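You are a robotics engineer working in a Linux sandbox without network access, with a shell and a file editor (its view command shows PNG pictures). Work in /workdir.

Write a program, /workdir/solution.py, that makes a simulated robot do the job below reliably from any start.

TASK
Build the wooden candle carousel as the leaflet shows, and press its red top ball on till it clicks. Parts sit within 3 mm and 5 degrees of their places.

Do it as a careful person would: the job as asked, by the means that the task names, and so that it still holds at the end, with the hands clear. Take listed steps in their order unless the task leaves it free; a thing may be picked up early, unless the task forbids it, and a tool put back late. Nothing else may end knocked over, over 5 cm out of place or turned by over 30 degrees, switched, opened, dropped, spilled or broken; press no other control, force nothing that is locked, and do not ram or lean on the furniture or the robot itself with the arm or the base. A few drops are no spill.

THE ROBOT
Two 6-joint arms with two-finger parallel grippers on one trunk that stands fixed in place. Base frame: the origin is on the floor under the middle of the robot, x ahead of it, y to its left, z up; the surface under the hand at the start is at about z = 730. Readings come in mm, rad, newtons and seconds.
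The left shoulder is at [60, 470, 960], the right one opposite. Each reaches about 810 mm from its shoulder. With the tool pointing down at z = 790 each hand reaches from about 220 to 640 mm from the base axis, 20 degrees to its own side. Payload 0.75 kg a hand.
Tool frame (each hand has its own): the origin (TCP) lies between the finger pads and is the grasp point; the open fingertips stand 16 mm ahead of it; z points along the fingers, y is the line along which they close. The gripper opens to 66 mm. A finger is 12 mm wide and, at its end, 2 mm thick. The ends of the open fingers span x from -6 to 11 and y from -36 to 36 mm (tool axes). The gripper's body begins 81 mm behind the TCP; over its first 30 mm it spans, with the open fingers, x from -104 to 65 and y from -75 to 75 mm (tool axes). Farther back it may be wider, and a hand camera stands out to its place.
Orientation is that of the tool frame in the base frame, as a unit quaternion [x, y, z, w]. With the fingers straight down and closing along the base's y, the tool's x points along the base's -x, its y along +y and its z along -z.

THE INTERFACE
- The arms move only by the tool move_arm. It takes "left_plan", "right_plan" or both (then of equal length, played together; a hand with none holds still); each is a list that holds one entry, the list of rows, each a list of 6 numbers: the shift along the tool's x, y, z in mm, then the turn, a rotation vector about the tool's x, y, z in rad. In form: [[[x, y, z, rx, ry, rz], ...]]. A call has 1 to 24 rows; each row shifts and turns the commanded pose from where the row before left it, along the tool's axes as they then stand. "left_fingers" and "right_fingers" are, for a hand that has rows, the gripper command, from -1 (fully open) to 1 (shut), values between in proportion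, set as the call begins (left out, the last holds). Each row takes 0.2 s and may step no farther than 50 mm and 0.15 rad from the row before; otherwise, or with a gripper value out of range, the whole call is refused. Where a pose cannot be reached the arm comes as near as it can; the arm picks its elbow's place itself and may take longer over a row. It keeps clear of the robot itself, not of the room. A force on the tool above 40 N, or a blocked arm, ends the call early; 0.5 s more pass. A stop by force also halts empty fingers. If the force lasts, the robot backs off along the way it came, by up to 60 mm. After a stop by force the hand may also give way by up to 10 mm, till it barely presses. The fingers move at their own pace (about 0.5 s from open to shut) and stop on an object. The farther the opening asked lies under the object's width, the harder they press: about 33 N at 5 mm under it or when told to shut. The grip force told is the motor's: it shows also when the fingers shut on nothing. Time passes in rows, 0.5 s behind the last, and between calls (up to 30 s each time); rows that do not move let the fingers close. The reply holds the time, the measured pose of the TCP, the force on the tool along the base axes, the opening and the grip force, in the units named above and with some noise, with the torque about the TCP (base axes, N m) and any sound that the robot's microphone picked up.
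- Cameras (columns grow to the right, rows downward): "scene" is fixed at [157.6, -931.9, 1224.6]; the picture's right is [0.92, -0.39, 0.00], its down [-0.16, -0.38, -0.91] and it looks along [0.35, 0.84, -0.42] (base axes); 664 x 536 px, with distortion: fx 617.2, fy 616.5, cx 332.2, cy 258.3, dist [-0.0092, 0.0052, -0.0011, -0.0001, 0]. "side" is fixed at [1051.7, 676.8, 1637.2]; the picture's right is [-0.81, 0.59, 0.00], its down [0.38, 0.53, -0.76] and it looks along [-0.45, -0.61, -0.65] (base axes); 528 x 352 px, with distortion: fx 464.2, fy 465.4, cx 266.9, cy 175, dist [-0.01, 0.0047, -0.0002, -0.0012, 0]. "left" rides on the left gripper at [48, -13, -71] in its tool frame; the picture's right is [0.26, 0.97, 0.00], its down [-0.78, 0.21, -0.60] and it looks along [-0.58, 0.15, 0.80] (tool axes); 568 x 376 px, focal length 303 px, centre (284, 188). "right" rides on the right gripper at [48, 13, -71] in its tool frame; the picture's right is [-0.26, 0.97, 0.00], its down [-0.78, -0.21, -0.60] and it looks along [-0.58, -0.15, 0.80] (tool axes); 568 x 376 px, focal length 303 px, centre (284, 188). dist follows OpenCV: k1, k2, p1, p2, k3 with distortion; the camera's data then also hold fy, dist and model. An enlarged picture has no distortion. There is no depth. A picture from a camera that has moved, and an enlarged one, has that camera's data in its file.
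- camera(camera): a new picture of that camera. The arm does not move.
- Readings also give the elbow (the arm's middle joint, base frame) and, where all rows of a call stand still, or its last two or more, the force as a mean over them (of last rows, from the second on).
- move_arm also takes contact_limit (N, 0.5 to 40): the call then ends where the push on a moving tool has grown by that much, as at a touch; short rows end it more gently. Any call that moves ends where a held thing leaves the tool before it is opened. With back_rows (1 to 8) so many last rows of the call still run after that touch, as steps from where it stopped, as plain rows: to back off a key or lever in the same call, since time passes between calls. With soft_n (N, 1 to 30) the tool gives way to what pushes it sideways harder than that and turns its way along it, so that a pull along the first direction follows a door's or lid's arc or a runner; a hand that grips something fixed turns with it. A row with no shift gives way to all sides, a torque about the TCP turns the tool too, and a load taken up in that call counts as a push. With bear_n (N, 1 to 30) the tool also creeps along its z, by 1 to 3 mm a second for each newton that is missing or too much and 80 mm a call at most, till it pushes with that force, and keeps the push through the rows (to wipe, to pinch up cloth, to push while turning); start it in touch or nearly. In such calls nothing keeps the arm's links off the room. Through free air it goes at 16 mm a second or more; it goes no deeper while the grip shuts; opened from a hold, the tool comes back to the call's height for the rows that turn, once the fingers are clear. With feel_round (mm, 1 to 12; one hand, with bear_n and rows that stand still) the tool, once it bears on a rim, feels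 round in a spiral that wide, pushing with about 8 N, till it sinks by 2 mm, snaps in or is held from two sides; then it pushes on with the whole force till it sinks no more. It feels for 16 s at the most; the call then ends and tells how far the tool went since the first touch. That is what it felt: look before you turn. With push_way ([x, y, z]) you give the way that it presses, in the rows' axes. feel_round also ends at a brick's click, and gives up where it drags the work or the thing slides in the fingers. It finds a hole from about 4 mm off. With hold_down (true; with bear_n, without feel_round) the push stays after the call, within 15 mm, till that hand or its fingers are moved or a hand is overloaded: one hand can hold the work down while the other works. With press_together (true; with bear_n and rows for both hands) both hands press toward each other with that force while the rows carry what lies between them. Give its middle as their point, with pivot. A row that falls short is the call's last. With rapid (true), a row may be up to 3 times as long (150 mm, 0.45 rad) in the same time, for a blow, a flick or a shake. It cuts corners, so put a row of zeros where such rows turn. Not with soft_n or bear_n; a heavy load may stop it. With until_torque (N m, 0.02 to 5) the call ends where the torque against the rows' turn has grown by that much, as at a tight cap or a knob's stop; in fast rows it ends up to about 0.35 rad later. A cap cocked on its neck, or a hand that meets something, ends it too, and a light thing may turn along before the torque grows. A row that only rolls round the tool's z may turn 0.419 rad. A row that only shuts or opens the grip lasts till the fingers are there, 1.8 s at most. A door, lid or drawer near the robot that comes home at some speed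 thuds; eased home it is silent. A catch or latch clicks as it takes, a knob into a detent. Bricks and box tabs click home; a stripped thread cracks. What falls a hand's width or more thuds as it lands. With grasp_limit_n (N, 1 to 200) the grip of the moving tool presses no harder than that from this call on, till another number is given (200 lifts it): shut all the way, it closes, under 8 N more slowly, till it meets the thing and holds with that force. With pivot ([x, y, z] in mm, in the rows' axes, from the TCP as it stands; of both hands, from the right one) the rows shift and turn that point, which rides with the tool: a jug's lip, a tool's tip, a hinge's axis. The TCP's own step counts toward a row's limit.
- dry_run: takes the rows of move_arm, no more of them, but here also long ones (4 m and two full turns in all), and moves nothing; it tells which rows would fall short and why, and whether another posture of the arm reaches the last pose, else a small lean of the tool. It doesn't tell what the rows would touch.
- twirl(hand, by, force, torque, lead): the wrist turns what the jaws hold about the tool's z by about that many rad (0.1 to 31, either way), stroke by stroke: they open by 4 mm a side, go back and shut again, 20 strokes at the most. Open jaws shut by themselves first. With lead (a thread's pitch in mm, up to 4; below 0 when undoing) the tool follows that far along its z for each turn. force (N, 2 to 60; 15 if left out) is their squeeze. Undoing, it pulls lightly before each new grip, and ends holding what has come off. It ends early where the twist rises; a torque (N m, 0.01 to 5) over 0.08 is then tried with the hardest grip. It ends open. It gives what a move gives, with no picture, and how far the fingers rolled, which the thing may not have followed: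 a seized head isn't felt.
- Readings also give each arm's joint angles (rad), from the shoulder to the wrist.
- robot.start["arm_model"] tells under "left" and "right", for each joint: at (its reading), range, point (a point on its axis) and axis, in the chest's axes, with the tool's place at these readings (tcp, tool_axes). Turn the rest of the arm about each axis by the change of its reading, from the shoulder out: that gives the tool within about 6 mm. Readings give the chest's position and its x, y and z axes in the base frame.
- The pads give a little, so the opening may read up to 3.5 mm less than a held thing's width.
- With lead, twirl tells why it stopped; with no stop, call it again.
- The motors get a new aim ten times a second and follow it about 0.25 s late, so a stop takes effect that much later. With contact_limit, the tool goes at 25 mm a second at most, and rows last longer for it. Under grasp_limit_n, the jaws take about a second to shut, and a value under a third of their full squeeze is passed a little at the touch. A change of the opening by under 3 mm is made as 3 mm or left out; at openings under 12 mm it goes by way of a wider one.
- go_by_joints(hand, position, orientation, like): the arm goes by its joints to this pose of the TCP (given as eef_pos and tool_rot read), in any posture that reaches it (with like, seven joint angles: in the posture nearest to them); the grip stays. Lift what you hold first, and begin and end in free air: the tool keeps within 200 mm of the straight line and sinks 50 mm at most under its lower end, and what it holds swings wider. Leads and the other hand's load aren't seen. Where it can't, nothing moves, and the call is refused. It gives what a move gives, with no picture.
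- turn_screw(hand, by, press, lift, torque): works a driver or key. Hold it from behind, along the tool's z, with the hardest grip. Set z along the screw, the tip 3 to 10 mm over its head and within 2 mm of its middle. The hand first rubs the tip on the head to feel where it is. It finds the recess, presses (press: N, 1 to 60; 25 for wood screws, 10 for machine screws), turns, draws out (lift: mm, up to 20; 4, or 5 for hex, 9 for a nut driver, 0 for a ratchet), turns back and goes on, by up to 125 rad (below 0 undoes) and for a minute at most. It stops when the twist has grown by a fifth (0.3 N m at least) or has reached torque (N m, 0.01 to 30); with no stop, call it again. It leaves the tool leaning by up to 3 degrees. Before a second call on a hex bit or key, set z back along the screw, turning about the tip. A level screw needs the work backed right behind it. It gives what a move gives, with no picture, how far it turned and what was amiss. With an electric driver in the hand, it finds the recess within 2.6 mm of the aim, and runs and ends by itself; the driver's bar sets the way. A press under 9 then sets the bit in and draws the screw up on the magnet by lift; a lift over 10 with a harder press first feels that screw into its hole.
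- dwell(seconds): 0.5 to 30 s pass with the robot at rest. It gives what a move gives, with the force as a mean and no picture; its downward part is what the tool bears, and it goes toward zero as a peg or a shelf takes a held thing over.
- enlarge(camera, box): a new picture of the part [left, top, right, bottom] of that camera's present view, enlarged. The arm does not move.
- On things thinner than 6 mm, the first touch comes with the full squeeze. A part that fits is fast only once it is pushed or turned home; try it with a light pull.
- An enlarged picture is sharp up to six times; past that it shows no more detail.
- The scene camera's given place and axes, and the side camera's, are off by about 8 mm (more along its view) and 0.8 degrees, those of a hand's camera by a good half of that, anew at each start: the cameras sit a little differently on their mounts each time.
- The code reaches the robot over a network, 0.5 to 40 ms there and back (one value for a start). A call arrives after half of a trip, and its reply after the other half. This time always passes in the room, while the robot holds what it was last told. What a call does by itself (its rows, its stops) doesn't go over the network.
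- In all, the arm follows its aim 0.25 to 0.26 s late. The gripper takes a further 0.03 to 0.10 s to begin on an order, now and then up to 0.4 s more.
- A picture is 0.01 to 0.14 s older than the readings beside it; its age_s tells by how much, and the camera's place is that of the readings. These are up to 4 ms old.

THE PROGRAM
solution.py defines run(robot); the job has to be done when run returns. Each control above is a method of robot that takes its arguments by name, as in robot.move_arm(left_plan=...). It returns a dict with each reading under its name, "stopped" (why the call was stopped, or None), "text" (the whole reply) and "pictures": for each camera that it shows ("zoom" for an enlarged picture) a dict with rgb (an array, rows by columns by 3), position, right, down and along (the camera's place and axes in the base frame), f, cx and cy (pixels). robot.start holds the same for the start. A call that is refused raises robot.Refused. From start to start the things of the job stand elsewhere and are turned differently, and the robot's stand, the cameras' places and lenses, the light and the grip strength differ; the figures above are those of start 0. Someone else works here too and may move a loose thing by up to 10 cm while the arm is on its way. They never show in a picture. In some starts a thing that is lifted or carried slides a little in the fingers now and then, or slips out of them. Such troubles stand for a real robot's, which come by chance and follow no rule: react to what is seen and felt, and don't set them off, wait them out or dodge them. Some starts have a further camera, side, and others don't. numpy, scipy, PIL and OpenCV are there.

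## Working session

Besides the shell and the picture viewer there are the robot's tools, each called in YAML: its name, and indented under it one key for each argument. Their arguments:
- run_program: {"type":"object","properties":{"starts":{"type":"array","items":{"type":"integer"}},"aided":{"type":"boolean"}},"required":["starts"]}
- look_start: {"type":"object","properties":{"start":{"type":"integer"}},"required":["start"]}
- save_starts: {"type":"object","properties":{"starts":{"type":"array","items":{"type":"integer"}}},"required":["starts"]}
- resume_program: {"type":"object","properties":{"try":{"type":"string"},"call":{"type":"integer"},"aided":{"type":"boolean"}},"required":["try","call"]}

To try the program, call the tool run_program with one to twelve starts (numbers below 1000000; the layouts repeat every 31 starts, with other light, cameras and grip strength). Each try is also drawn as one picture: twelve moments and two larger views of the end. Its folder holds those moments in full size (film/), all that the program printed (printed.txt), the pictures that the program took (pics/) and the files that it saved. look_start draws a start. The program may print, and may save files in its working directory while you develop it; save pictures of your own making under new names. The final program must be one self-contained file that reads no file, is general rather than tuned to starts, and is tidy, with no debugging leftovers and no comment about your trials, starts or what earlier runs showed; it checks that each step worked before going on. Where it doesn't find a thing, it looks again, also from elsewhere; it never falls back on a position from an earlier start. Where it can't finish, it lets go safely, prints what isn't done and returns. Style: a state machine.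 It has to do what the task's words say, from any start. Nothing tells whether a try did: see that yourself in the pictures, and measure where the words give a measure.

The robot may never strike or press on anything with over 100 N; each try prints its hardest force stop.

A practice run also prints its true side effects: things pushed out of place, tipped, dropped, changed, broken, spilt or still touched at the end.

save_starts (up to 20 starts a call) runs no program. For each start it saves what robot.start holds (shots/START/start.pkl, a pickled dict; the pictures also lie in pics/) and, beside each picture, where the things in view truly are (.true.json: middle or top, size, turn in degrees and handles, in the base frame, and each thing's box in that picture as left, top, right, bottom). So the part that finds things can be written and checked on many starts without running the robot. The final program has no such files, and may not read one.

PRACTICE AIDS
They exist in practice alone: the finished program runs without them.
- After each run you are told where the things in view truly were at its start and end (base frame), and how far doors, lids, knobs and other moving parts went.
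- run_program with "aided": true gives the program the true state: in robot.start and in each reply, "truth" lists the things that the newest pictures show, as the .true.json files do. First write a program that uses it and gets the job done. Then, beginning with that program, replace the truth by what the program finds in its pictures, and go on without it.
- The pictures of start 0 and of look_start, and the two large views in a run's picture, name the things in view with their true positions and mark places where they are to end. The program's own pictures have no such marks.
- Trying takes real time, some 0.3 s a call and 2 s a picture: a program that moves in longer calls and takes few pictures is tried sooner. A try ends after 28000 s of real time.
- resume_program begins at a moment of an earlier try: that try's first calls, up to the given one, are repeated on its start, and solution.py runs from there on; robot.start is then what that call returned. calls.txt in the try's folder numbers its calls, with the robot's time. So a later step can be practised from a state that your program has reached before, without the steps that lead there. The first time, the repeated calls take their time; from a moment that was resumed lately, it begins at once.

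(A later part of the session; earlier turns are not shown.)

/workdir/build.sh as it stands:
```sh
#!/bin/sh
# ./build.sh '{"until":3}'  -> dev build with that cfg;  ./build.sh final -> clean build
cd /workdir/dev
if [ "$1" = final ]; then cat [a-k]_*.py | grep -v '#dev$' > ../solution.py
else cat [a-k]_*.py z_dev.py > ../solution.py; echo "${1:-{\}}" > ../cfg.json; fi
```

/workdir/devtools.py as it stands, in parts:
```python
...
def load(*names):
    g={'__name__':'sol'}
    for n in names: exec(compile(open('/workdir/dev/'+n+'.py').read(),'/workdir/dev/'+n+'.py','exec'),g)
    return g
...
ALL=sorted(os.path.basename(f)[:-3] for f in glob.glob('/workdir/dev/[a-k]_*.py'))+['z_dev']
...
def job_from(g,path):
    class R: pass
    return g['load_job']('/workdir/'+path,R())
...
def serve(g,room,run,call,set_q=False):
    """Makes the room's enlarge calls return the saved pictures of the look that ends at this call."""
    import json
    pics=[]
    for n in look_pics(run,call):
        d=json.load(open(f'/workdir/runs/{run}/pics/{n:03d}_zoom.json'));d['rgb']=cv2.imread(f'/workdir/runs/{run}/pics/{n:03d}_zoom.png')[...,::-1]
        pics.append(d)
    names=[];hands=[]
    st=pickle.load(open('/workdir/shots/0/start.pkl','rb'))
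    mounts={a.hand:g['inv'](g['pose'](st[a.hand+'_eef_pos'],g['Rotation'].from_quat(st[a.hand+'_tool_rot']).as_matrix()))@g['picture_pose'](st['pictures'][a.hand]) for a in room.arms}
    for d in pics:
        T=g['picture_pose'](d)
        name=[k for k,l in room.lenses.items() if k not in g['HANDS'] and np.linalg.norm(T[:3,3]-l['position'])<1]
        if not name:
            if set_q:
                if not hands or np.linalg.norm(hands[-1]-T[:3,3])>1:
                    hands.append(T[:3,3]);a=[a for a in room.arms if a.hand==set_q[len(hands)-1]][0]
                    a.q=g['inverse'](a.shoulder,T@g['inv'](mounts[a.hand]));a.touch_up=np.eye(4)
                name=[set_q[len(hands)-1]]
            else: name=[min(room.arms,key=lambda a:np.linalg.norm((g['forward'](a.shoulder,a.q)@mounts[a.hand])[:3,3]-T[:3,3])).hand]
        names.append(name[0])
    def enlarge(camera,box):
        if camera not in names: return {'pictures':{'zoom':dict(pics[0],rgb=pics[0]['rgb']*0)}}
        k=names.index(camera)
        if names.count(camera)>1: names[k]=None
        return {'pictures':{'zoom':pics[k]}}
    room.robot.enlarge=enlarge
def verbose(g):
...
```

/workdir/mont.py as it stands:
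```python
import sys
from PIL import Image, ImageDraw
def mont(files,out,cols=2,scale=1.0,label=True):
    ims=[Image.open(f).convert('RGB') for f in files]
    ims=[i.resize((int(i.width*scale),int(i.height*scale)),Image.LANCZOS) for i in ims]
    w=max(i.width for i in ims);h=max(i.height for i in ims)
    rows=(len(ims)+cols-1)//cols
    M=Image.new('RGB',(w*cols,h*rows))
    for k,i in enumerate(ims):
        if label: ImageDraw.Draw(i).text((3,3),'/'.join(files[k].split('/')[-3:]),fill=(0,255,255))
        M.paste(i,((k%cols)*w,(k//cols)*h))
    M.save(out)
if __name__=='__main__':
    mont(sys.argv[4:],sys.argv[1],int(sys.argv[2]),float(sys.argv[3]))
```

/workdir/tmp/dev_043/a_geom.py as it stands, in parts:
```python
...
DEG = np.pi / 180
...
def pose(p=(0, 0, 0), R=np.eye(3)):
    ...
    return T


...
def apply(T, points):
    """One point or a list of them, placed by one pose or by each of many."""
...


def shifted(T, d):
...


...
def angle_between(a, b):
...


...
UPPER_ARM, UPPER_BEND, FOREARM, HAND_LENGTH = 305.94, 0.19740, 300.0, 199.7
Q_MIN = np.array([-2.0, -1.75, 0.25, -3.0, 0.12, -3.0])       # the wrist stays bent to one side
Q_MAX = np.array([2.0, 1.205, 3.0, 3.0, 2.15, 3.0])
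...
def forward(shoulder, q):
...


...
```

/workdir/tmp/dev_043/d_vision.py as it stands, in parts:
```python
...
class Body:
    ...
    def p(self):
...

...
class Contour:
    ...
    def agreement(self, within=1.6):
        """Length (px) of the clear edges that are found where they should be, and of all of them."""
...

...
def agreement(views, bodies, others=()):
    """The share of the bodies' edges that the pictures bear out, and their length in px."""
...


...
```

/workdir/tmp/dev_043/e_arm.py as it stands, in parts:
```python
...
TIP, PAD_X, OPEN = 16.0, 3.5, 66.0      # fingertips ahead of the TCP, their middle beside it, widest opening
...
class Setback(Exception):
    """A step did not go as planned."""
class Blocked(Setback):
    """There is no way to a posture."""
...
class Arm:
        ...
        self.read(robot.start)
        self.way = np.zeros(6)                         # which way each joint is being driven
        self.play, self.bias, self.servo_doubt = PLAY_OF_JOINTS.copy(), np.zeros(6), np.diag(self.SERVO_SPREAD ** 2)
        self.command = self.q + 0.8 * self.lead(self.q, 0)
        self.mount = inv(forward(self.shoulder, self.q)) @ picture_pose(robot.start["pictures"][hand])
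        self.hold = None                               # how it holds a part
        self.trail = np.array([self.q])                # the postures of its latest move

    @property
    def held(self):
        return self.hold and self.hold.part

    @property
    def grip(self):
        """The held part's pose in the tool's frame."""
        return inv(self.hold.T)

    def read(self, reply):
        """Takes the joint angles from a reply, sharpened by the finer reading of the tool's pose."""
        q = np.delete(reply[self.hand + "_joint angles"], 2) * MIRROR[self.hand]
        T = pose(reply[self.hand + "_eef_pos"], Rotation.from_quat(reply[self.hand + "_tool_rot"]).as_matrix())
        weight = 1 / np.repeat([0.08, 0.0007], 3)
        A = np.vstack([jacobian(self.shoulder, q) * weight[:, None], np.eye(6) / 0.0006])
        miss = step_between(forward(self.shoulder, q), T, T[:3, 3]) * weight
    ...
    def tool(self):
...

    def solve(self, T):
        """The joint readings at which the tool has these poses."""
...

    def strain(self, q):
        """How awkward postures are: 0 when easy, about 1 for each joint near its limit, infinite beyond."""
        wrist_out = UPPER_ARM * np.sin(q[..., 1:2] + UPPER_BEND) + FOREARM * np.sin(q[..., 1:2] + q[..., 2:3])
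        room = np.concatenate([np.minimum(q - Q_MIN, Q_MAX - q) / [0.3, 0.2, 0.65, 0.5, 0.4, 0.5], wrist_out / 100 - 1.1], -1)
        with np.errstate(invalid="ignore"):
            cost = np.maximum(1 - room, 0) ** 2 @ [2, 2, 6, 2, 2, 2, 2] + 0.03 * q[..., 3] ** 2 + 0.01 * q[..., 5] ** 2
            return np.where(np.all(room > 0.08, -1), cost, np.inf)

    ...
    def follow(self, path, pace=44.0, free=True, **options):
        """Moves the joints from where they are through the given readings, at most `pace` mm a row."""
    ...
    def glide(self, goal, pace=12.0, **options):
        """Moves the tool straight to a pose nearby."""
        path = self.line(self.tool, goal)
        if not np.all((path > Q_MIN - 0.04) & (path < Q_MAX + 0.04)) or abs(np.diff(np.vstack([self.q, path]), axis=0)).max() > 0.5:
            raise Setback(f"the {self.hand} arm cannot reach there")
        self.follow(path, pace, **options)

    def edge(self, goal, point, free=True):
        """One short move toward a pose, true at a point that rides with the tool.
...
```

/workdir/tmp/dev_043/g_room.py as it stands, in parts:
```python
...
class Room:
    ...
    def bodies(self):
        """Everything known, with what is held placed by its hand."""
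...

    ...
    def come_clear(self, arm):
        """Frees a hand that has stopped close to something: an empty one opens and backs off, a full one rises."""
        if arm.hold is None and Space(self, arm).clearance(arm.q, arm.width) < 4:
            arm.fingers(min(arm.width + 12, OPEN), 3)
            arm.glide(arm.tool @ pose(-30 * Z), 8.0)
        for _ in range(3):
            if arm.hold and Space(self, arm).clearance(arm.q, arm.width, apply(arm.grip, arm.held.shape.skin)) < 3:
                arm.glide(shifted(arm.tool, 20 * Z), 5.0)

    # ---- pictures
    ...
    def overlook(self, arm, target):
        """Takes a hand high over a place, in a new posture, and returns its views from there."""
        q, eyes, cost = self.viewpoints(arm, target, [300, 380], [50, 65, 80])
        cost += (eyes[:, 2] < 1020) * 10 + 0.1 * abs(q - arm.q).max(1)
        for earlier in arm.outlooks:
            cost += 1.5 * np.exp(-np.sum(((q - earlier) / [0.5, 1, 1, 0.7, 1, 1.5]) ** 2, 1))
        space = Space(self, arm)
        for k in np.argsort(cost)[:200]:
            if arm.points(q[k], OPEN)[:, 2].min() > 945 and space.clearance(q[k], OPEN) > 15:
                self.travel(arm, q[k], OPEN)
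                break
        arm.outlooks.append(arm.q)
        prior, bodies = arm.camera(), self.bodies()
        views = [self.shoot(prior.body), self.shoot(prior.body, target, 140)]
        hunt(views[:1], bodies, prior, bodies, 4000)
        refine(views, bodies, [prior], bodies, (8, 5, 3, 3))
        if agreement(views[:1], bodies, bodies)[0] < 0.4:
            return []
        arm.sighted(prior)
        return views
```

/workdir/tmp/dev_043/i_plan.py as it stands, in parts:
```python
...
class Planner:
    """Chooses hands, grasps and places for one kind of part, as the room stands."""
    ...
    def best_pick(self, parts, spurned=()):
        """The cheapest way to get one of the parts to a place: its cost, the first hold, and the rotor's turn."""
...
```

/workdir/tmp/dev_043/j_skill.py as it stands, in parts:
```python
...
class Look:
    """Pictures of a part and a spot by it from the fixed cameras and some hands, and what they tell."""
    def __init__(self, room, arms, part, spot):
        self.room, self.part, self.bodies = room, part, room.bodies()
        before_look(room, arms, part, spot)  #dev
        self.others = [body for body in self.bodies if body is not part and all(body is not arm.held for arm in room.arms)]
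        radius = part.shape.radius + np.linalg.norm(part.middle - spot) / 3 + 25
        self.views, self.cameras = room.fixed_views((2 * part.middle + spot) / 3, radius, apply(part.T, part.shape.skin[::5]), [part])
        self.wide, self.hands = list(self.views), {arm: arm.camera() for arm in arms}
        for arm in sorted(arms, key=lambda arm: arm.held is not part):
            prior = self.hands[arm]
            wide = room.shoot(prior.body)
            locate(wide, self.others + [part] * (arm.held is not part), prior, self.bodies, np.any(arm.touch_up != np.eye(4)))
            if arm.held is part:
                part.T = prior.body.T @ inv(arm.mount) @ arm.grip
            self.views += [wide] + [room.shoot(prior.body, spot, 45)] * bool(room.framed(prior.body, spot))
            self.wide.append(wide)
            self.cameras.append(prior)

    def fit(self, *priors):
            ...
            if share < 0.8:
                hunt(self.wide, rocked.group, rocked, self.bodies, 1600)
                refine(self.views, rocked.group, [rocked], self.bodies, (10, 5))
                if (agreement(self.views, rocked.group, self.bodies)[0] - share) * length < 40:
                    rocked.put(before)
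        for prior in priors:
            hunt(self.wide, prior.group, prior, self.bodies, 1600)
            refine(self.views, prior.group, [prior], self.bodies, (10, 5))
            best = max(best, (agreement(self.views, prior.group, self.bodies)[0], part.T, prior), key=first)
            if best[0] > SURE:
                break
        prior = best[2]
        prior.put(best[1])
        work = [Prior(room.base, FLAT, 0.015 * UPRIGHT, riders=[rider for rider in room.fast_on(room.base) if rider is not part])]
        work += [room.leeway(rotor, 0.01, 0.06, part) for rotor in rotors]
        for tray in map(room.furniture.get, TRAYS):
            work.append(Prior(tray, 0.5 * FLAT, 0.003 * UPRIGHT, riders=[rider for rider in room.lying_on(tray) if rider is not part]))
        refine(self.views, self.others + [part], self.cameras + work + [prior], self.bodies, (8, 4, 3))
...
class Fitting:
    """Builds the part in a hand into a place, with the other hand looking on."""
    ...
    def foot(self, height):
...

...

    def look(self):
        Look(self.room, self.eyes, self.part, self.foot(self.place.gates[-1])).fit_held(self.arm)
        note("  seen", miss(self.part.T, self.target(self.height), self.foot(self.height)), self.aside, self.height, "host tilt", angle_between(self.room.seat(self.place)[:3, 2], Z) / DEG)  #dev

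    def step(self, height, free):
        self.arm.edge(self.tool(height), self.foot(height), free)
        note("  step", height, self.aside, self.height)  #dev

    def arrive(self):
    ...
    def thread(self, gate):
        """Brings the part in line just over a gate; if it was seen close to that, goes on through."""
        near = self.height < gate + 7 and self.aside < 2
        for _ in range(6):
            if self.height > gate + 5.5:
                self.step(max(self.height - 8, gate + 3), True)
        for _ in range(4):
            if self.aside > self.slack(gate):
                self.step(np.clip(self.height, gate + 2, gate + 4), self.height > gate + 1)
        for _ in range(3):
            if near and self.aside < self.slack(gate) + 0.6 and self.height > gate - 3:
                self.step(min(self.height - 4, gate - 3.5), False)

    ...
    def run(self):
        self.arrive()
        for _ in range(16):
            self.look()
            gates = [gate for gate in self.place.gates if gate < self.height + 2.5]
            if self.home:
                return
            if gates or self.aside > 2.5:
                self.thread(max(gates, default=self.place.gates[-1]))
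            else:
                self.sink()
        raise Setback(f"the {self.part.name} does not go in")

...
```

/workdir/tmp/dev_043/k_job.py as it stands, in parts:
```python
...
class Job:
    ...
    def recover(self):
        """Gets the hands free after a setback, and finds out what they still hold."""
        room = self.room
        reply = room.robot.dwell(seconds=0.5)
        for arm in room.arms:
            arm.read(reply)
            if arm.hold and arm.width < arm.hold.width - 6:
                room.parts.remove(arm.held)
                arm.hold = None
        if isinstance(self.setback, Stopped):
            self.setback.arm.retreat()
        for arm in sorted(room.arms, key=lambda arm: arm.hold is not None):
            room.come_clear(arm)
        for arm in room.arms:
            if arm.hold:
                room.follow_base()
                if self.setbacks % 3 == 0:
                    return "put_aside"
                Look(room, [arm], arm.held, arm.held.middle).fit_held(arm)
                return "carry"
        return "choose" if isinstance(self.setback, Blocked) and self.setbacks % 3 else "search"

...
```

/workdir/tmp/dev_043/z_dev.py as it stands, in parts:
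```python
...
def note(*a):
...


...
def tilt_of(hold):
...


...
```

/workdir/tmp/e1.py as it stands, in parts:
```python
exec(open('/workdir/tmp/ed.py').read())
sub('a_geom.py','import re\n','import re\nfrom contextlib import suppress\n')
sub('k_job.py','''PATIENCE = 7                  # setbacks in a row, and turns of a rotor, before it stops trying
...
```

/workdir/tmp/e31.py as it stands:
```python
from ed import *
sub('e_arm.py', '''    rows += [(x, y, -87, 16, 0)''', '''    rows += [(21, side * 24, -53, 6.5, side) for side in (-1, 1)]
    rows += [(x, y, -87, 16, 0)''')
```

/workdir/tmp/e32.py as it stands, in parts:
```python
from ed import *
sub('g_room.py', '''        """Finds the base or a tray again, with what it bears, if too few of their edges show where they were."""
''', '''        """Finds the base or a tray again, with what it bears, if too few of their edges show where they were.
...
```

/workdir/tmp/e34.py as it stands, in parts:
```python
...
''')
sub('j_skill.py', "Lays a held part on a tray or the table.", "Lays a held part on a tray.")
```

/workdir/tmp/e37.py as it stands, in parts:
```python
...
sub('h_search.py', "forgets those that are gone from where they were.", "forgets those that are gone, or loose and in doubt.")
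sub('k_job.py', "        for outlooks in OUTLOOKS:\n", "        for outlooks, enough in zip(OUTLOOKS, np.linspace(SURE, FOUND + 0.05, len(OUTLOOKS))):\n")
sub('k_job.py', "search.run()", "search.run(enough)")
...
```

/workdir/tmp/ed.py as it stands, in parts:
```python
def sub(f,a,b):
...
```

```bash
cd /workdir/tmp && cat > e38.py <<'EOF'
from ed import *
sub('a_geom.py', "Q_MIN = np.array([-2.0, -1.75, 0.25, -3.0, 0.12, -3.0])       # the wrist stays bent to one side",
    "Q_MIN = np.array([-2.0, -1.75, 0.4, -3.0, 0.12, -3.0])        # the elbow stays bent, and the wrist bent to one side")
sub('e_arm.py', "[0.3, 0.2, 0.65, 0.5, 0.4, 0.5]", "[0.3, 0.2, 0.6, 0.5, 0.4, 0.5]")
sub('e_arm.py', '''            raise Setback(f"the {self.hand} arm cannot reach there")
        self.follow(path, pace, **options)
''', '''            raise Blocked(f"the {self.hand} arm cannot reach there")
        self.follow(path, pace, **options)

    def withdraw(self, goal, pace):
        """Glides to a pose nearby, or else goes as near to it as the joints allow."""
        try:
            self.glide(goal, pace)
        except Blocked:
            self.edge(goal, apply(goal, TIP * Z), False)
''')
sub('g_room.py', "            arm.glide(arm.tool @ pose(-30 * Z), 8.0)", "            arm.withdraw(arm.tool @ pose(-30 * Z), 8.0)")
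sub('g_room.py', "                arm.glide(shifted(arm.tool, 20 * Z), 5.0)\n", '''                arm.withdraw(shifted(arm.tool, 20 * Z), 5.0)

    def keep_still(self):
        """Reads the arms anew till they have come to rest, which may be some time after a move."""
        for _ in range(5):
            before, reply = [arm.tool[:3, 3] for arm in self.arms], self.robot.dwell(seconds=0.5)
            for arm in self.arms:
                arm.read(reply)
            note("   crept", _, max(np.linalg.norm(arm.tool[:3, 3] - at) for arm, at in zip(self.arms, before)))  #dev
            if all(np.linalg.norm(arm.tool[:3, 3] - at) < 0.5 for arm, at in zip(self.arms, before)):
                break
''')
sub('g_room.py', "        arm.outlooks.append(arm.q)\n", "        self.keep_still()\n        arm.outlooks.append(arm.q)\n")
sub('j_skill.py', "        self.room, self.part, self.bodies = room, part, room.bodies()\n", "        room.keep_still()\n        self.room, self.part, self.bodies = room, part, room.bodies()\n")
sub('j_skill.py', '''            best = max(best, (agreement(self.views, prior.group, self.bodies)[0], part.T, prior), key=first)
''', '''            share = agreement(self.views, prior.group, self.bodies)[0]
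            best = max(best, (share - 0.05 * (prior is not priors[0]), part.T, prior), key=first)
''')
sub('j_skill.py', '''        self.arm.edge(self.tool(height), self.foot(height), free)
''', '''        self.arm.edge(self.tool(height), self.foot(height), free)
        self.room.keep_still()
''')
sub('j_skill.py', "self.height > gate - 3:", "self.height > gate - 2.5:")
sub('j_skill.py', '''    def look(self):
        Look(self.room, self.eyes''', '''    @property
    def astray(self):
        """Whether the part has swung so far in the fingers that the way in has to be planned anew."""
        postures = self.arm.solve(np.array([self.tool(0), self.tool(self.place.depth + 4)]))
        return angle_between(self.part.up, Z) > 9 * DEG or not np.isfinite(self.arm.strain(postures)).all()

    def look(self):
        Look(self.room, self.eyes''')
sub('j_skill.py', '''                return
            if gates or self.aside > 2.5:''', '''                return
            if self.astray:
                raise Setback(f"the {self.part.name} has shifted in the hand")
            if gates or self.aside > 2.5:''')
sub('k_job.py', '''        reply = room.robot.dwell(seconds=0.5)
        for arm in room.arms:
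            arm.read(reply)
            if arm.hold''', '''        room.keep_still()
        for arm in room.arms:
            if arm.hold''')
EOF
../py e38.py && cd .. && sed -i 's/^    room.robot.enlarge=enlarge$/    room.robot.enlarge=enlarge;room.keep_still=lambda:None/' devtools.py && ./py tmp/q6.py && cat > tmp/q7.py <<'EOF'
from devtools import *
g=load(*ALL);globals().update({k:v for k,v in g.items() if k[0]!='_' and k not in('load','sheet','draw')})
for run in sys.argv[1:]:
  for f in sorted(glob.glob(f'runs/{run}/ck*_fetch.pkl')):
    job=job_from(g,f);room=job.room;old=job.plan;kind=old.part.name
    if kind in('turntable',): continue
    loose=[p for p in room.parts if p.name==kind and not p.place]
    cost,h,a=Planner(room,kind,True).best_pick(loose)
    print(run[4:],f[-14:-10],kind,old.arm.hand[0],tilt_of(old),'->',h.arm.hand[0],tilt_of(h),'%.1f'%cost,round(a/DEG),flush=True)
EOF
(timeout 560 ./py tmp/q7.py 044_start35 > tmp/o1.txt 2>&1 & timeout 560 ./py tmp/q7.py 044_start69 > tmp/o2.txt 2>&1; wait); cat tmp/o1.txt tmp/o2.txt
```

```text
python3.13: can't open file '/workdir/e38.py': [Errno 2] No such file or directory
bash: tmp/o1.txt: No such file or directory
bash: tmp/o2.txt: No such file or directory
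cat: tmp/o1.txt: No such file or directory
cat: tmp/o2.txt: No such file or directory
```

```bash
cd /workdir && cat tmp/ed.py; ./py tmp/e38.py && sed -i 's/^    room.robot.enlarge=enlarge$/    room.robot.enlarge=enlarge;room.keep_still=lambda:None/' devtools.py && ./py tmp/q6.py; cat > tmp/q7.py <<'EOF'
from devtools import *
g=load(*ALL);globals().update({k:v for k,v in g.items() if k[0]!='_' and k not in('load','sheet','draw')})
for run in sys.argv[1:]:
  for f in sorted(glob.glob(f'runs/{run}/ck*_fetch.pkl')):
    job=job_from(g,f);room=job.room;old=job.plan;kind=old.part.name
    loose=[p for p in room.parts if p.name==kind and not p.place]
    cost,h,a=Planner(room,kind,True).best_pick(loose)
    print(run[4:],f[-14:-10],kind,old.arm.hand[0],tilt_of(old),'->',h.arm.hand[0],tilt_of(h),'%.1f'%cost,round(a/DEG),flush=True)
EOF
(timeout 520 ./py tmp/q7.py 044_start35 > tmp/o1.txt 2>&1 & timeout 520 ./py tmp/q7.py 044_start69 > tmp/o2.txt 2>&1; wait); cat tmp/o1.txt tmp/o2.txt
```

```text
def sub(f,a,b):
    f='/workdir/dev/'+f if '/' not in f else f
    s=open(f).read(); assert s.count(a)==1,(f,a,s.count(a)); open(f,'w').write(s.replace(a,b))
def between(f,a,b,new):
    f='/workdir/dev/'+f if '/' not in f else f
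    s=open(f).read(); assert s.count(a)==1,(f,a,s.count(a)); i=s.index(a); j=len(s) if b is None else s.index(b,i); open(f,'w').write(s[:i]+new+s[j:])
044_start1 1337 0.66/1196@0 0.67/1212@1 0.66/1144@19 0.59/1122@15 0.67/1060@29 0.60/1064@22 0.59/1112@29 0.64/1075@29 0.53/1190@50 0.47/1158@48 0.38/1348@90 0.34/1431@95 0.85/1213@0 0.85/1213@0
044_start1 1346 0.44/1396@6 0.60/1399@19 0.48/1349@17 0.45/1422@14 0.46/1258@35 0.59/1392@19 0.48/1285@30 0.49/1284@29 0.41/1337@55 0.39/1310@52 0.36/1401@80 0.37/1350@67 0.76/1414@19 0.76/1414@19
044_start35 956 0.34/1648@1 0.81/1791@21 0.81/1841@21 0.81/1841@21
044_start35 950 0.66/1864@1 0.60/1829@3 0.56/1894@13 0.56/1897@6 0.66/1873@1 0.30/2856@15 0.40/1810@31 0.26/2346@30 0.18/2231@42 0.26/2929@19 0.26/1871@92 0.18/2632@101 0.66/1863@1 0.66/1863@1
start35 0062 turntable r -30 -> r -30 0.3 0
start35 0122 tree l -45 -> l -45 1.7 0
start35 0178 tree l -45 -> l -60 2.9 0
start35 0231 tree r -45 -> r -45 3.2 0
start35 0280 post r 45 -> r 45 0.6 0
start35 0365 post r -15 -> r -15 0.3 0
start35 0433 post r 30 -> r 30 0.4 0
start35 0512 frame r -15 -> r -15 2.5 0
start35 0597 candle r 30 -> r 30 10.0 0
start35 0672 candle r 30 -> r 30 0.5 0
start35 0733 candle r 30 -> r 30 0.6 0
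start35 0786 hub r -30 -> r -30 2.1 0
start35 0860 vane l -45 -> l -45 2.2 0
start35 0915 vane l -45 -> l -45 4.0 0
start69 0062 turntable r -30 -> r -30 0.2 0
start69 0121 tree r 45 -> r 45 1.4 0
start69 0212 tree r -45 -> r -45 3.3 0
start69 0278 tree l -45 -> l -45 1.2 0
start69 0352 post r 45 -> r 45 0.6 0
start69 0411 post r -15 -> r -15 0.3 0
start69 0464 post r 30 -> r 30 0.4 0
start69 0532 frame r -15 -> r -15 2.4 0
start69 0641 candle r 30 -> r 30 10.0 0
start69 0743 candle r 30 -> r 30 0.5 0
start69 0811 candle r 30 -> r 30 0.5 0
start69 0865 hub r -30 -> r -30 2.1 0
start69 0930 vane l -45 -> l -45 1.9 0
start69 0987 vane l -45 -> l -45 4.1 -60
start69 1074 vane l -38 -> l -45 2.9 0
start69 1208 vane l -45 -> l -45 3.3 0
start69 1302 vane l -38 -> l -38 7.9 0
start69 1366 vane l 30 -> l 30 14.5 0
start69 1436 ball l 105 -> l 105 13.4 0
```

```bash
cd /workdir && sed -i 's/\*\* 2 @ \[2, 2, 6, 2, 2, 2, 2\]/** 2 @ [2, 2, 8, 2, 2, 2, 2]/' dev/e_arm.py && grep -n "2, 2, 8" dev/e_arm.py && ./build.sh '{"resume":"runs/044_start35/ck0928_fit.pkl"}' && ./py -c "import solution; print('ok')"
```

```text
142:            cost = np.maximum(1 - room, 0) ** 2 @ [2, 2, 8, 2, 2, 2, 2] + 0.03 * q[..., 3] ** 2 + 0.01 * q[..., 5] ** 2
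ok
```

resume_program:
  try: "044_start35"
  call: 928

```text
start 35: the program ran to its end; ended at 1957 s after 680 calls; force stops 0; side effects: cc vane is still touched; picture: runs/045_start35/film.png
truly, at the start (base frame, mm): carousel base middle [485.0, -100.0, 744.0], turned -90.0 degrees; carousel turntable middle [672.0, -293.0, 820.0], turned 62.0 degrees; little fir tree middle [510.0, 107.0, 767.0], turned -90.0 degrees; turned post middle [420.0, -272.0, 811.0], turned -90.0 degrees; small red candle middle [355.0, -272.0, 773.0], turned -90.0 degrees; little fir tree middle [304.0, 201.0, 759.0], turned -35.0 degrees; turned post middle [420.0, -352.0, 811.0], turned -90.0 degrees; small red candle middle [355.0, -352.0, 773.0], turned -90.0 degrees; little fir tree middle [570.0, 80.0, 767.0], turned -90.0 degrees; turned post middle [420.0, -432.0, 811.0], turned -90.0 degrees; small red candle middle [355.0, -432.0, 773.0], turned -90.0 degrees; three-armed top frame middle [542.0, -300.0, 751.0], turned -90.0 degrees; vane hub middle [370.0, 80.0, 747.0], turned -90.0 degrees; wooden vane middle [350.0, 210.0, 756.0], turned -90.0 degrees; wooden vane middle [396.0, 210.0, 756.0], turned -90.0 degrees; wooden vane middle [442.0, 210.0, 756.0], turned -90.0 degrees
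truly, at the end (base frame, mm): carousel base middle [485.0, -100.0, 744.0], turned -90.0 degrees; carousel turntable middle [485.0, -100.0, 838.0], turned 29.0 degrees; little fir tree middle [459.0, -99.0, 795.0], turned -148.0 degrees; turned post middle [457.0, -50.0, 820.0], turned 103.0 degrees; small red candle middle [523.0, -165.0, 781.0], turned -115.0 degrees; little fir tree middle [498.0, -122.0, 795.0], turned 14.0 degrees; turned post middle [456.0, -150.0, 820.0], turned -121.0 degrees; small red candle middle [411.0, -100.0, 781.0], turned 101.0 degrees; little fir tree middle [499.0, -77.0, 795.0], turned -166.0 degrees; turned post middle [543.0, -100.0, 820.0], turned -121.0 degrees; small red candle middle [523.0, -35.0, 781.0], turned -121.0 degrees; three-armed top frame middle [500.0, -100.0, 888.0], turned -90.0 degrees; vane hub middle [485.0, -100.0, 911.0], turned -63.0 degrees; wooden vane middle [456.0, -42.0, 918.0], turned 117.0 degrees; wooden vane middle [420.0, -96.0, 919.0], turned 177.0 degrees; wooden vane middle [450.0, -154.0, 921.0], turned -123.0 degrees
Could not clear the left hand: no room to lay the vane down
Stopped, as no room to lay the vane down. Not built in: vane, ball
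```

```bash
cd /workdir && ./sm 045_start35 | cut -c1-900; grep -h crept runs/045_start35/log.txt | ./py -c "
import sys,numpy as np
v=np.array([[float(x) for x in l.split()[-2:]] for l in sys.stdin])
for k in range(5):
    d=v[v[:,0]==k,1]
    if len(d): print(k,len(d),np.percentile(d,[50,75,90,97,100]).round(2))"; grep -v "crept\| look \|step\|locate" runs/045_start35/log.txt | tail -100 | cut -c1-150 | head -82
```

```text
045_start35
 928-1015 1131r seen7 st9 push2 low0.79 [0.3 0.2 1.1 0.2 3.6 0.1] True 937:SETBACK the vane has shifted in the hand
 1015-1110 226r vane l38(5.14)@-60.0 vane l38(3.09) seen4 st7 push low0.85 [0.3 0.2 0.9 0.7 4.0 0.1] True 1038:EV turned -60.0 [(-0.4590257378044488), (-2.472512463227658)]
 1110-1247 337r vane l-38(9.13)@150.0 vane l-38(5.44) seen7 st17 push2 low0.8 [0.2 0.5 1.1 1.0 3.4 0.0] True 1134:EV turned 150.0 [(-0.42586676068415497), (25.040034662285688)]
 1247-1502 475r vane l-30(19.99)@-60.0 vane l30(16.71) vane l-180(15.09) seen4 st9 push low0.83 [0.2 -0.4 1.1 0.8 4.4 0.0] True 1268:EV turned -60.0 [(-0.9368441764897748), (26.80907649773353)] HO 1307:SETBACK the right hand missed the vane 1326:said left ['heard: thud', 'stopped in row 7 (left hand): the held thin 1326:SETBACK the left arm stopped: stopped in row 7 (left hand): the held t HO
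 1502-1608 189r vane l30(16.7) seen0 st0 HO 1543:SETBACK the right hand missed the vane 1559:SETBACK no room to lay the vane down 1571:SETBACK no room to lay the vane down 1575:SETBACK no room to lay the vane down 1585:SETBACK no room to lay the vane down 1594:SETBACK no room to lay the vane down 1598:SETBACK no room to lay the vane down 1606:SETBACK no room to lay the vane down
 total 1957s 2358r
0 113 [ 0.61  1.69  3.63 11.37 17.05]
1 68 [0.27 0.41 0.54 0.74 0.77]
2 10 [0.54 0.7  0.72 0.76 0.77]
3 7 [0.47 0.54 0.61 0.64 0.65]
4 3 [0.5  0.5  0.51 0.51 0.51]
[1391 1695s 1962r]    review vane 0.86 1155.2
[1391 1695s 1962r]    review tree 0.79 682.4
[1391 1695s 1962r]    review tree 0.69 477.2
[1391 1695s 1962r]    review hub 0.74 850.58
[1391 1695s 1962r]    review candle 0.91 548.0
[1391 1695s 1962r]    review candle 0.88 524.0
[1391 1695s 1962r]    review candle 0.94 500.0
[1391 1695s 1962r]    review turntable 0.84 1452.0
[1391 1695s 1962r]    review tree 0.79 682.8
[1391 1695s 1962r]    review ball 0.87 627.2
[1391 1695s 1972r]    stray vane [408.0, 124.0, 744.0] 0.86 [402.0, 114.0, 747.0] 0.0
[1391 1695s 1972r] missing []
[1391 1695s 1972r] ===== choose
[1391 1695s 1982r] plan vane 15.09 left -180 0.0
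[1391 1695s 1982r] ===== fetch
[1401 1730s 2007r] at grasp [0.5, -0.8, -0.8, -0.2, 0.4, 0.3]
[1402 1731s 2008r] width 10.9 of 12.2
[1410 1737s 2017r] ===== carry
[1410 1737s 2020r] carry inf 8.73 -30
[1410 1737s 2020r] ===== hand_over
[1424 1758s 2045r] at grasp [0.7, 1.1, -0.8, -0.1, 0.1, 0.4]
[1425 1760s 2047r] width 10.9 of 12.2
[1434 1765s 2056r] ===== carry
[1434 1765s 2056r] carry 1.23 1.23 None
[1434 1765s 2056r] ===== fit
[1444 1777s 2072r]   seen [1.1, -1.2, 0.1, 0.7, 0.1, -0.0] 1.16 26.56 host tilt 2.68
[1460 1789s 2091r]   seen [-0.3, -0.6, -0.0, -0.8, 0.8, 0.3] 0.8 11.35 host tilt 2.65
[1478 1803s 2117r]   seen [-0.0, 0.2, -0.0, 0.3, 0.1, -0.4] 0.73 6.1 host tilt 2.85
[1490 1811s 2146r]   seen [-0.1, -0.1, 0.0, 0.1, -0.2, 0.5] 0.19 0.4 host tilt 1.32
[1502 1823s 2169r] built [0.2, -0.4, 1.1, 0.8, 4.4, 0.0] True
[1502 1823s 2169r] ===== choose
[1502 1823s 2177r] plan vane 16.7 left 30 0.0
[1502 1823s 2177r] ===== fetch
[1512 1844s 2193r] at grasp [-0.0, -0.7, -0.6, 0.5, -0.1, 0.2]
[1513 1846s 2195r] width 10.9 of 12.2
[1519 1853s 2205r] raised? 0.76 0.92 [ 1.6 -0.6 -1.4]
[1520 1855s 2207r] ===== carry
[1520 1855s 2209r] carry inf 14.67 90
[1520 1855s 2209r] ===== hand_over
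[1522 1864s 2219r] narrow way 5
[1540 1891s 2252r] at grasp [3.1, -1.1, 15.8, 1.0, -1.3, -0.6]
[1541 1893s 2254r] width 0.0 of 9.4
[1543 1896s 2258r] SETBACK the right hand missed the vane
[1543 1896s 2258r] ===== recover
[1553 1906s 2270r] follow base 0.85 [0.0, 0.0, 0.0, 0.0, -0.0, 0.0]
[1559 1908s 2278r] ===== carry
[1559 1908s 2278r] carry inf 25.0 None
[1559 1908s 2278r] ===== put_aside
[1559 1908s 2279r] SETBACK no room to lay the vane down
[1559 1908s 2279r] ===== recover
[1565 1917s 2289r] follow base 0.86 [-0.0, 0.0, 0.0, 0.0, 0.0, 0.0]
[1571 1919s 2295r] ===== carry
[1571 1919s 2295r] carry inf 25.0 None
[1571 1919s 2295r] ===== put_aside
[1571 1919s 2296r] SETBACK no room to lay the vane down
[1571 1919s 2296r] ===== recover
[1575 1924s 2302r] follow base 0.85 [0.0, 0.0, 0.0, 0.0, 0.0, -0.0]
[1575 1924s 2302r] ===== put_aside
[1575 1924s 2303r] SETBACK no room to lay the vane down
[1575 1924s 2303r] ===== recover
[1579 1928s 2308r] follow base 0.85 [0.0, 0.0, 0.0, 0.0, 0.0, 0.0]
[1585 1930s 2314r] ===== carry
[1585 1930s 2314r] carry inf 25.0 None
[1585 1930s 2314r] ===== put_aside
[1585 1930s 2315r] SETBACK no room to lay the vane down
[1585 1930s 2315r] ===== recover
[1589 1935s 2321r] follow base 0.86 [-0.0, -0.0, 0.0, 0.0, 0.0, -0.0]
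[1594 1936s 2326r] ===== carry
[1594 1936s 2326r] carry inf 25.0 None
[1594 1936s 2326r] ===== put_aside
[1594 1936s 2327r] SETBACK no room to lay the vane down
[1594 1936s 2327r] ===== recover
[1598 1941s 2333r] follow base 0.86 [0.0, 0.0, 0.0, -0.0, 0.0, -0.0]
[1598 1941s 2333r] ===== put_aside
[1598 1941s 2335r] SETBACK no room to lay the vane down
[1598 1941s 2335r] ===== recover
[1601 1944s 2338r] follow base 0.86 [0.0, 0.0, 0.0, -0.0, 0.0, -0.0]
[1606 1945s 2343r] ===== carry
[1606 1945s 2344r] carry inf 25.0 None
[1606 1945s 2344r] ===== put_aside
[1606 1945s 2345r] SETBACK no room to lay the vane down
[1606 1945s 2345r] ===== give_up
```

```bash
cd /workdir && V="NOTHING" ./lg 045_start35 928 48 | cut -c1-140; echo ...; V="NOTHING" ./lg 045_start35 1520 26 | cut -c1-140; sed -n 1520,1543p runs/045_start35/calls.txt | cut -c1-60 | tr '\n' ';'
```

```text
928 ===== fit
932    crept 0 0.89
933    crept 1 0.13
937 look vane 0.86 le0.88/423 le0.86/736 ri0.86/247 ri0.85/632 low 0.86/676 hub sd [0.34 0.33 0.24]
937   seen [-2.0 -1.4 -0.1 -3.5 0.3 -0.2] 2.73 28.52 host tilt 2.41
937 SETBACK the vane has shifted in the hand
937 ===== recover
938    crept 0 0.55
939    crept 1 0.14
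941 follow base 0.89 [0.0 0.0 0.0 0.0 0.0 0.0]
942    crept 0 0.33
944 look vane 0.91 le0.90/418 le0.92/425 low 0.86/435 vane sd [0.55 1.47 0.59]
944 ===== carry
944 carry 5.88 5.88 None
944 ===== fit
948    crept 0 1.68
949    crept 1 0.31
953 look vane 0.82 le0.86/422 le0.80/711 ri0.74/234 ri0.86/519 low 0.73/252 post sd [0.33 0.32 0.22]
953   seen [3.2 -4.5 0.2 -0.4 -0.3 -0.8] 5.1 28.97 host tilt 2.51
955    crept 0 1.69
956    crept 1 0.32
956   step 20.97 3.82 5.52
958    crept 0 0.79
959    crept 1 0.43
959   step 13.4 0.63 11.51
960    crept 0 0.53
961    crept 1 0.45
965 look vane 0.84 le0.84/418 le0.87/727 ri0.74/266 ri0.85/529 low 0.70/252 post sd [0.3 0.34 0.18]
965   seen [-1.5 -0.1 -0.1 0.2 0.5 -0.9] 1.97 12.59 host tilt 3.27
967    crept 0 0.57
968    crept 1 0.22
968   step 13.4 1.14 11.25
970    crept 0 0.66
971    crept 1 0.76
972    crept 2 0.71
973    crept 3 0.51
974    crept 4 0.51
974   step 13.4 0.37 14.33
976    crept 0 2.51
977    crept 1 0.26
977   step 7.9 0.58 8.37
978    crept 0 0.2
982 look vane 0.86 le0.84/418 le0.88/668 ri0.79/198 ri0.87/431 low 0.78/252 post sd [0.3 0.37 0.18]
982   seen [-0.2 -0.2 -0.0 -0.4 0.1 -0.7] 0.69 9.16 host tilt 3.26
984    crept 0 0.31
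984   step 5.16 0.9 5.09
985    crept 0 0.42
989 look vane 0.82 le0.85/428 le0.82/623 ri0.83/194 ri0.79/410 low 0.77/256 post sd [0.3 0.37 0.18]
...
1520 ===== carry
1520 carry inf 14.67 90
1520 ===== hand_over
1522 narrow way 5
1525    crept 0 16.19
1526    crept 1 0.42
1532 look vane 0.82 sc0.84/591 si0.89/445 le0.88/426 le0.84/608 ri0.76/373 ri0.74/692 low 0.69/308 hub sd [0.35 0.38 0.33]
1540 at grasp [3.1 -1.1 15.8 1.0 -1.3 -0.6]
1541 width 0.0 of 9.4
1543 SETBACK the right hand missed the vane
1543 ===== recover
1544    crept 0 17.05
1545    crept 1 0.61
1546    crept 2 0.57
1547    crept 3 0.47
1553 follow base 0.85 [0.0 0.0 0.0 0.0 -0.0 0.0]
1554    crept 0 3.84
1555    crept 1 0.38
1559 look vane 0.90 sc0.91/612 si0.94/403 le0.88/864 le0.89/1036 low 0.85/584 stand tray sd [0.45 0.52 0.38]
1559 ===== carry
1559 carry inf 25.0 None
1559 ===== put_aside
1559 SETBACK no room to lay the vane down
1559 ===== recover
1560    crept 0 2.13
1561    crept 1 0.52
1520 1855.0 s move_arm;1521 1860.6 s move_arm;1522 1863.6 s move_arm;1523 1869.6 s move_arm;1524 1871.7 s move_arm;1525 1872.7 s dwell;1526 1873.8 s dwell;1527 1873.8 s enlarge;1528 1873.9 s enlarge;1529 1874.0 s enlarge;1530 1874.2 s enlarge;1531 1874.2 s enlarge;1532 1874.4 s enlarge;1533 1878.8 s move_arm;1534 1881.0 s move_arm;1535 1883.1 s move_arm;1536 1885.2 s move_arm;1537 1887.0 s move_arm;1538 1888.3 s move_arm;1539 1889.7 s move_arm;1540 1891.0 s move_arm;1541 1892.6 s move_arm;1542 1893.9 s move_arm;1543 1895.8 s move_arm;
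```

```bash
cd /workdir && cat > tmp/q8.py <<'EOF'
from devtools import *
g=load('a_geom');globals().update({k:v for k,v in g.items() if k[0]!='_' and k not in('load','sheet','draw')})
S={0:np.array([60.0,470,960]),1:np.array([60.0,-470,960])}
M=np.loadtxt('runs/045_start35/moves.txt');last={}
for n,r in enumerate(M):
    s=S[int(r[0])];q0,q1,cmd,q=r[3:9],r[9:15],r[15:21],r[21:27]
    T0,T1,T=forward(s,np.array([q0,q1,q]))
    drift=(T0[:3,3]-forward(s,last[r[0]])[:3,3]).round(1) if r[0] in last else 0
    last[r[0]]=q
    if n<16 or n>len(M)-24: print(n,'LR'[int(r[0])],int(r[1]),'goal',q1.round(2),'len %.0f'%np.linalg.norm(T1[:3,3]-T0[:3,3]),'drift before',drift,'err',(T[:3,3]-T1[:3,3]).round(1))
EOF
./py tmp/q8.py; grep -n "crept 0" runs/045_start35/log.txt | awk '$NF>3' | cut -c1-60 | tr '\n' ';'
```

```text
0 L 1 goal [-0.75  0.93  0.6  -0.57  1.15  1.04] len 338 drift before 0 err [ 0.3 -1.4  2.3]
1 R 1 goal [0.61 0.25 1.65 0.47 0.73 0.95] len 40 drift before 0 err [-0.7  0.5  0.1]
2 R 1 goal [ 0.   -0.55  1.65  0.    1.5   0.  ] len 437 drift before [-0.8  0.1  1. ] err [-0.8  0.4 -1.5]
3 L 1 goal [-0.76  1.06  0.3  -0.49  1.31  0.93] len 4 drift before [ 1.3 -0.5 -0.1] err [-0.4 -2.1  1.6]
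4 R 1 goal [0.62 0.26 1.64 0.47 0.73 0.95] len 438 drift before [0. 0. 0.] err [ 0.8 -2.2  4.2]
5 L 1 goal [-0.76  1.1   0.25 -0.48  1.35  0.91] len 8 drift before [ 0.6  0.2 -1.5] err [  1.    3.2 -17. ]
6 L 0 goal [-0.77  1.04  0.39 -0.48  1.27  0.95] len 10 drift before [-0.4 -0.3  1.9] err [-0.3  1.7 -3.7]
7 L 1 goal [-0.77  1.01  0.46 -0.48  1.23  0.96] len 1 drift before [-0.3 -0.6  2.1] err [-0.4 -0.1 -2.5]
8 L 0 goal [-0.77  1.    0.47 -0.48  1.22  0.96] len 2 drift before [-0.   0.2  0.4] err [ 0.1  0.2 -2.1]
9 L 0 goal [-0.77  1.    0.5  -0.49  1.2   0.98] len 6 drift before [ 0.4 -0.3  3. ] err [ 0.2 -0.7  2.6]
10 L 0 goal [-0.77  0.99  0.52 -0.49  1.19  0.98] len 4 drift before [-0.4  0.4 -2. ] err [0.5 0.3 0.1]
11 L 0 goal [-0.76  0.99  0.54 -0.5   1.17  0.99] len 4 drift before [-0.2  0.1 -0. ] err [-0.3  0.3 -0.1]
12 L 0 goal [-0.77  0.98  0.57 -0.5   1.15  0.99] len 2 drift before [-0.3  0.1  0.3] err [-0.3 -0.5  2.1]
13 L 0 goal [-0.77  0.97  0.58 -0.5   1.14  1.  ] len 2 drift before [-0.   0.   0.2] err [-0.2 -0.5  2.5]
14 L 1 goal [-0.73  0.83  0.75 -0.53  1.15  1.05] len 42 drift before [-2.   2.  -1.8] err [-1.  -0.4 -0.1]
15 L 1 goal [ 0.   -0.55  1.65  0.    1.5   0.  ] len 578 drift before [-0.1  0.2 -0.1] err [0.9 0.  1.2]
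140 L 1 goal [-0.22  0.86  1.15 -0.5   1.13 -1.48] len 312 drift before [ 3.6  0.6 -3.6] err [-2.2  1.3  1.7]
141 L 1 goal [-0.24  0.92  1.12 -0.51  1.11 -1.49] len 27 drift before [ 1.   0.8 -0.3] err [0.7 0.4 0.5]
142 L 1 goal [-0.26  0.95  1.11 -0.51  1.08 -1.49] len 19 drift before [0. 0. 0.] err [1.2 0.6 0.6]
143 L 1 goal [-0.26  0.95  1.11 -0.51  1.07 -1.5 ] len 1 drift before [0. 0. 0.] err [-0.2 -0.6 -0.3]
144 L 0 goal [-0.27  0.92  1.1  -0.48  1.1  -1.54] len 15 drift before [-0.1 -0.1 -0.1] err [ 2.9 -0.6 -0.7]
145 L 1 goal [-0.27  0.91  1.08 -0.47  1.13 -1.56] len 15 drift before [-0.1 -0.1  0.9] err [ 0.4 -0.3 -0.2]
146 R 1 goal [ 0.   -0.55  1.65  0.    1.5   0.  ] len 474 drift before [-1.9  0.3  9.4] err [ 2.   0.3 -0.1]
147 L 1 goal [-0.56  0.5   1.5  -1.4   1.21 -1.01] len 345 drift before [0. 0. 0.] err [ 2.1  1.7 -0.1]
148 R 1 goal [ 1.03  0.26  1.46 -0.35  0.63  1.48] len 500 drift before [0. 0. 0.] err [-0.8 -3.1 24.2]
149 R 1 goal [ 1.06  0.7   0.67 -0.37  1.33  1.34] len 58 drift before [-0.2  1.7 -0.1] err [-17.2   9.7  45.7]
150 R 1 goal [ 1.07  0.7   0.67 -0.37  1.32  1.34] len 50 drift before [0. 0. 0.] err [-21.8  11.6  42.8]
151 R 1 goal [ 1.06  0.7   0.67 -0.37  1.33  1.34] len 49 drift before [0. 0. 0.] err [-24.5  13.9  39.7]
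152 R 1 goal [ 1.06  0.7   0.67 -0.37  1.33  1.34] len 49 drift before [0. 0. 0.] err [-0.6  0.1  7.5]
153 R 1 goal [ 1.06  0.74  0.65 -0.36  1.31  1.34] len 25 drift before [0. 0. 0.] err [ 0.9  0.5 18.7]
154 R 1 goal [ 1.06  0.74  0.64 -0.37  1.31  1.33] len 19 drift before [0. 0. 0.] err [ 0.2 -0.6 17. ]
155 R 1 goal [ 1.06  0.74  0.64 -0.37  1.31  1.34] len 17 drift before [0. 0. 0.] err [ 0.5 -0.7 16.3]
156 R 1 goal [ 1.06  0.74  0.65 -0.37  1.31  1.34] len 16 drift before [0. 0. 0.] err [ 2.8 -1.3 15.5]
157 R 1 goal [ 1.07  0.65  0.66 -0.38  1.37  1.34] len 42 drift before [ 1.6 -0.1 -3. ] err [ 1.9  0.8 -0.5]
158 R 1 goal [ 1.09  0.6   0.65 -0.39  1.42  1.35] len 30 drift before [-0.8 -0.4  1. ] err [ 1.3  1.1 -0.4]
159 L 1 goal [-0.55  0.47  1.48 -1.38  1.22 -1.06] len 20 drift before [-3.   0.5 -1.4] err [-0.6 -0.1 -1.6]
160 L 1 goal [-0.55  0.45  1.45 -1.36  1.23 -1.12] len 20 drift before [0. 0. 0.] err [-0.4 -0.  -1.5]
161 L 1 goal [ 0.   -0.55  1.65  0.    1.5   0.  ] len 463 drift before [-0.9 -0.4 10.6] err [ 0.8  1.7 -0.5]
162 R 1 goal [ 0.   -0.55  1.65  0.    1.5   0.  ] len 503 drift before [-2.5 -2.4 12.9] err [ 0.5  2.  -0.4]
82:[1040 1231s 1223r]    crept 0 5.82;147:[1136 1371s 1463r]    crept 0 6.5;242:[1270 1541s 1784r]    crept 0 7.04;255:[1291 1571s 1823r]    crept 0 8.43;265:[1308 1590s 1850r]    crept 0 10.47;271:[1320 1603s 1866r]    crept 0 16.44;281:[1327 1612s 1880r]    crept 0 11.88;329:[1393 1724s 1999r]    crept 0 5.44;402:[1504 1838s 2186r]    crept 0 5.1;415:[1525 1873s 2227r]    crept 0 16.19;422:[1544 1897s 2259r]    crept 0 17.05;427:[1554 1907s 2271r]    crept 0 3.84;
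```

```bash
cd /workdir && V="crept" ./lg 045_start35 1283 24 | cut -c1-150; ls runs/045_start35/look1[35]* | tr '\n' ' '; ./py mont.py tmp/m.png 1 0.62 runs/045_start35/look1532.jpg $(ls runs/045_start35/look129[5-9].jpg runs/045_start35/look130[0-3].jpg 2>/dev/null | head -1)
```

```text
1287 raised? 0.63 0.79 [0.4 0.6 0. ]
1287 look vane 0.93 sc0.93/506 si0.90/350 le0.97/412 le0.91/616 low 0.78/1298 vane sd [0.24 0.3 0.24]
1288 ===== carry
1288 carry inf 14.68 90
1288 ===== hand_over
1289 narrow way 6
1296     locate right 0 0.67 3444.19 0.79
1296     locate right 1 0.67 3444.42 0.71
1296     locate right 4 0.67 3484.03 1.18
1297 look vane 0.84 si0.93/432 le0.87/395 le0.89/525 ri0.77/324 ri0.75/520 low 0.76/676 frame sd [0.41 0.4 0.41]
1304 at grasp [2.6 -3.9 1.8 -0.4 0.1 -0.5]
1305 width 0.0 of 9.4
1307 SETBACK the right hand missed the vane
1307 ===== recover
1319 follow base 0.84 [0.0 -0.0 -0.0 0.0 0.0 0.0]
1325 look vane 0.91 si0.91/424 le0.89/424 le0.92/524 low 0.83/425 vane sd [0.65 0.85 1.13]
1325 ===== carry
1325 carry inf 25.0 None
1325 ===== put_aside
1326 said left ['heard: thud' 'stopped in row 7 (left hand): the held thing left the tool; the commanded pose is now the measured one']
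1326 SETBACK the left arm stopped: stopped in row 7 (left hand): the held thing left the tool; the commanded pose is now the measured one
1326 ===== recover
1329 ===== search
1333 follow base 0.86 [0.0 0.0 0.0 0.0 -0.0 0.0]
runs/045_start35/look1325.jpg runs/045_start35/look1398.jpg runs/045_start35/look1502.jpg runs/045_start35/look1509.jpg runs/045_start35/look1519.jpg runs/045_start35/look1532.jpg runs/045_start35/look1559.jpg runs/045_start35/look1571.jpg runs/045_start35/look1585.jpg runs/045_start35/look1594.jpg 
```

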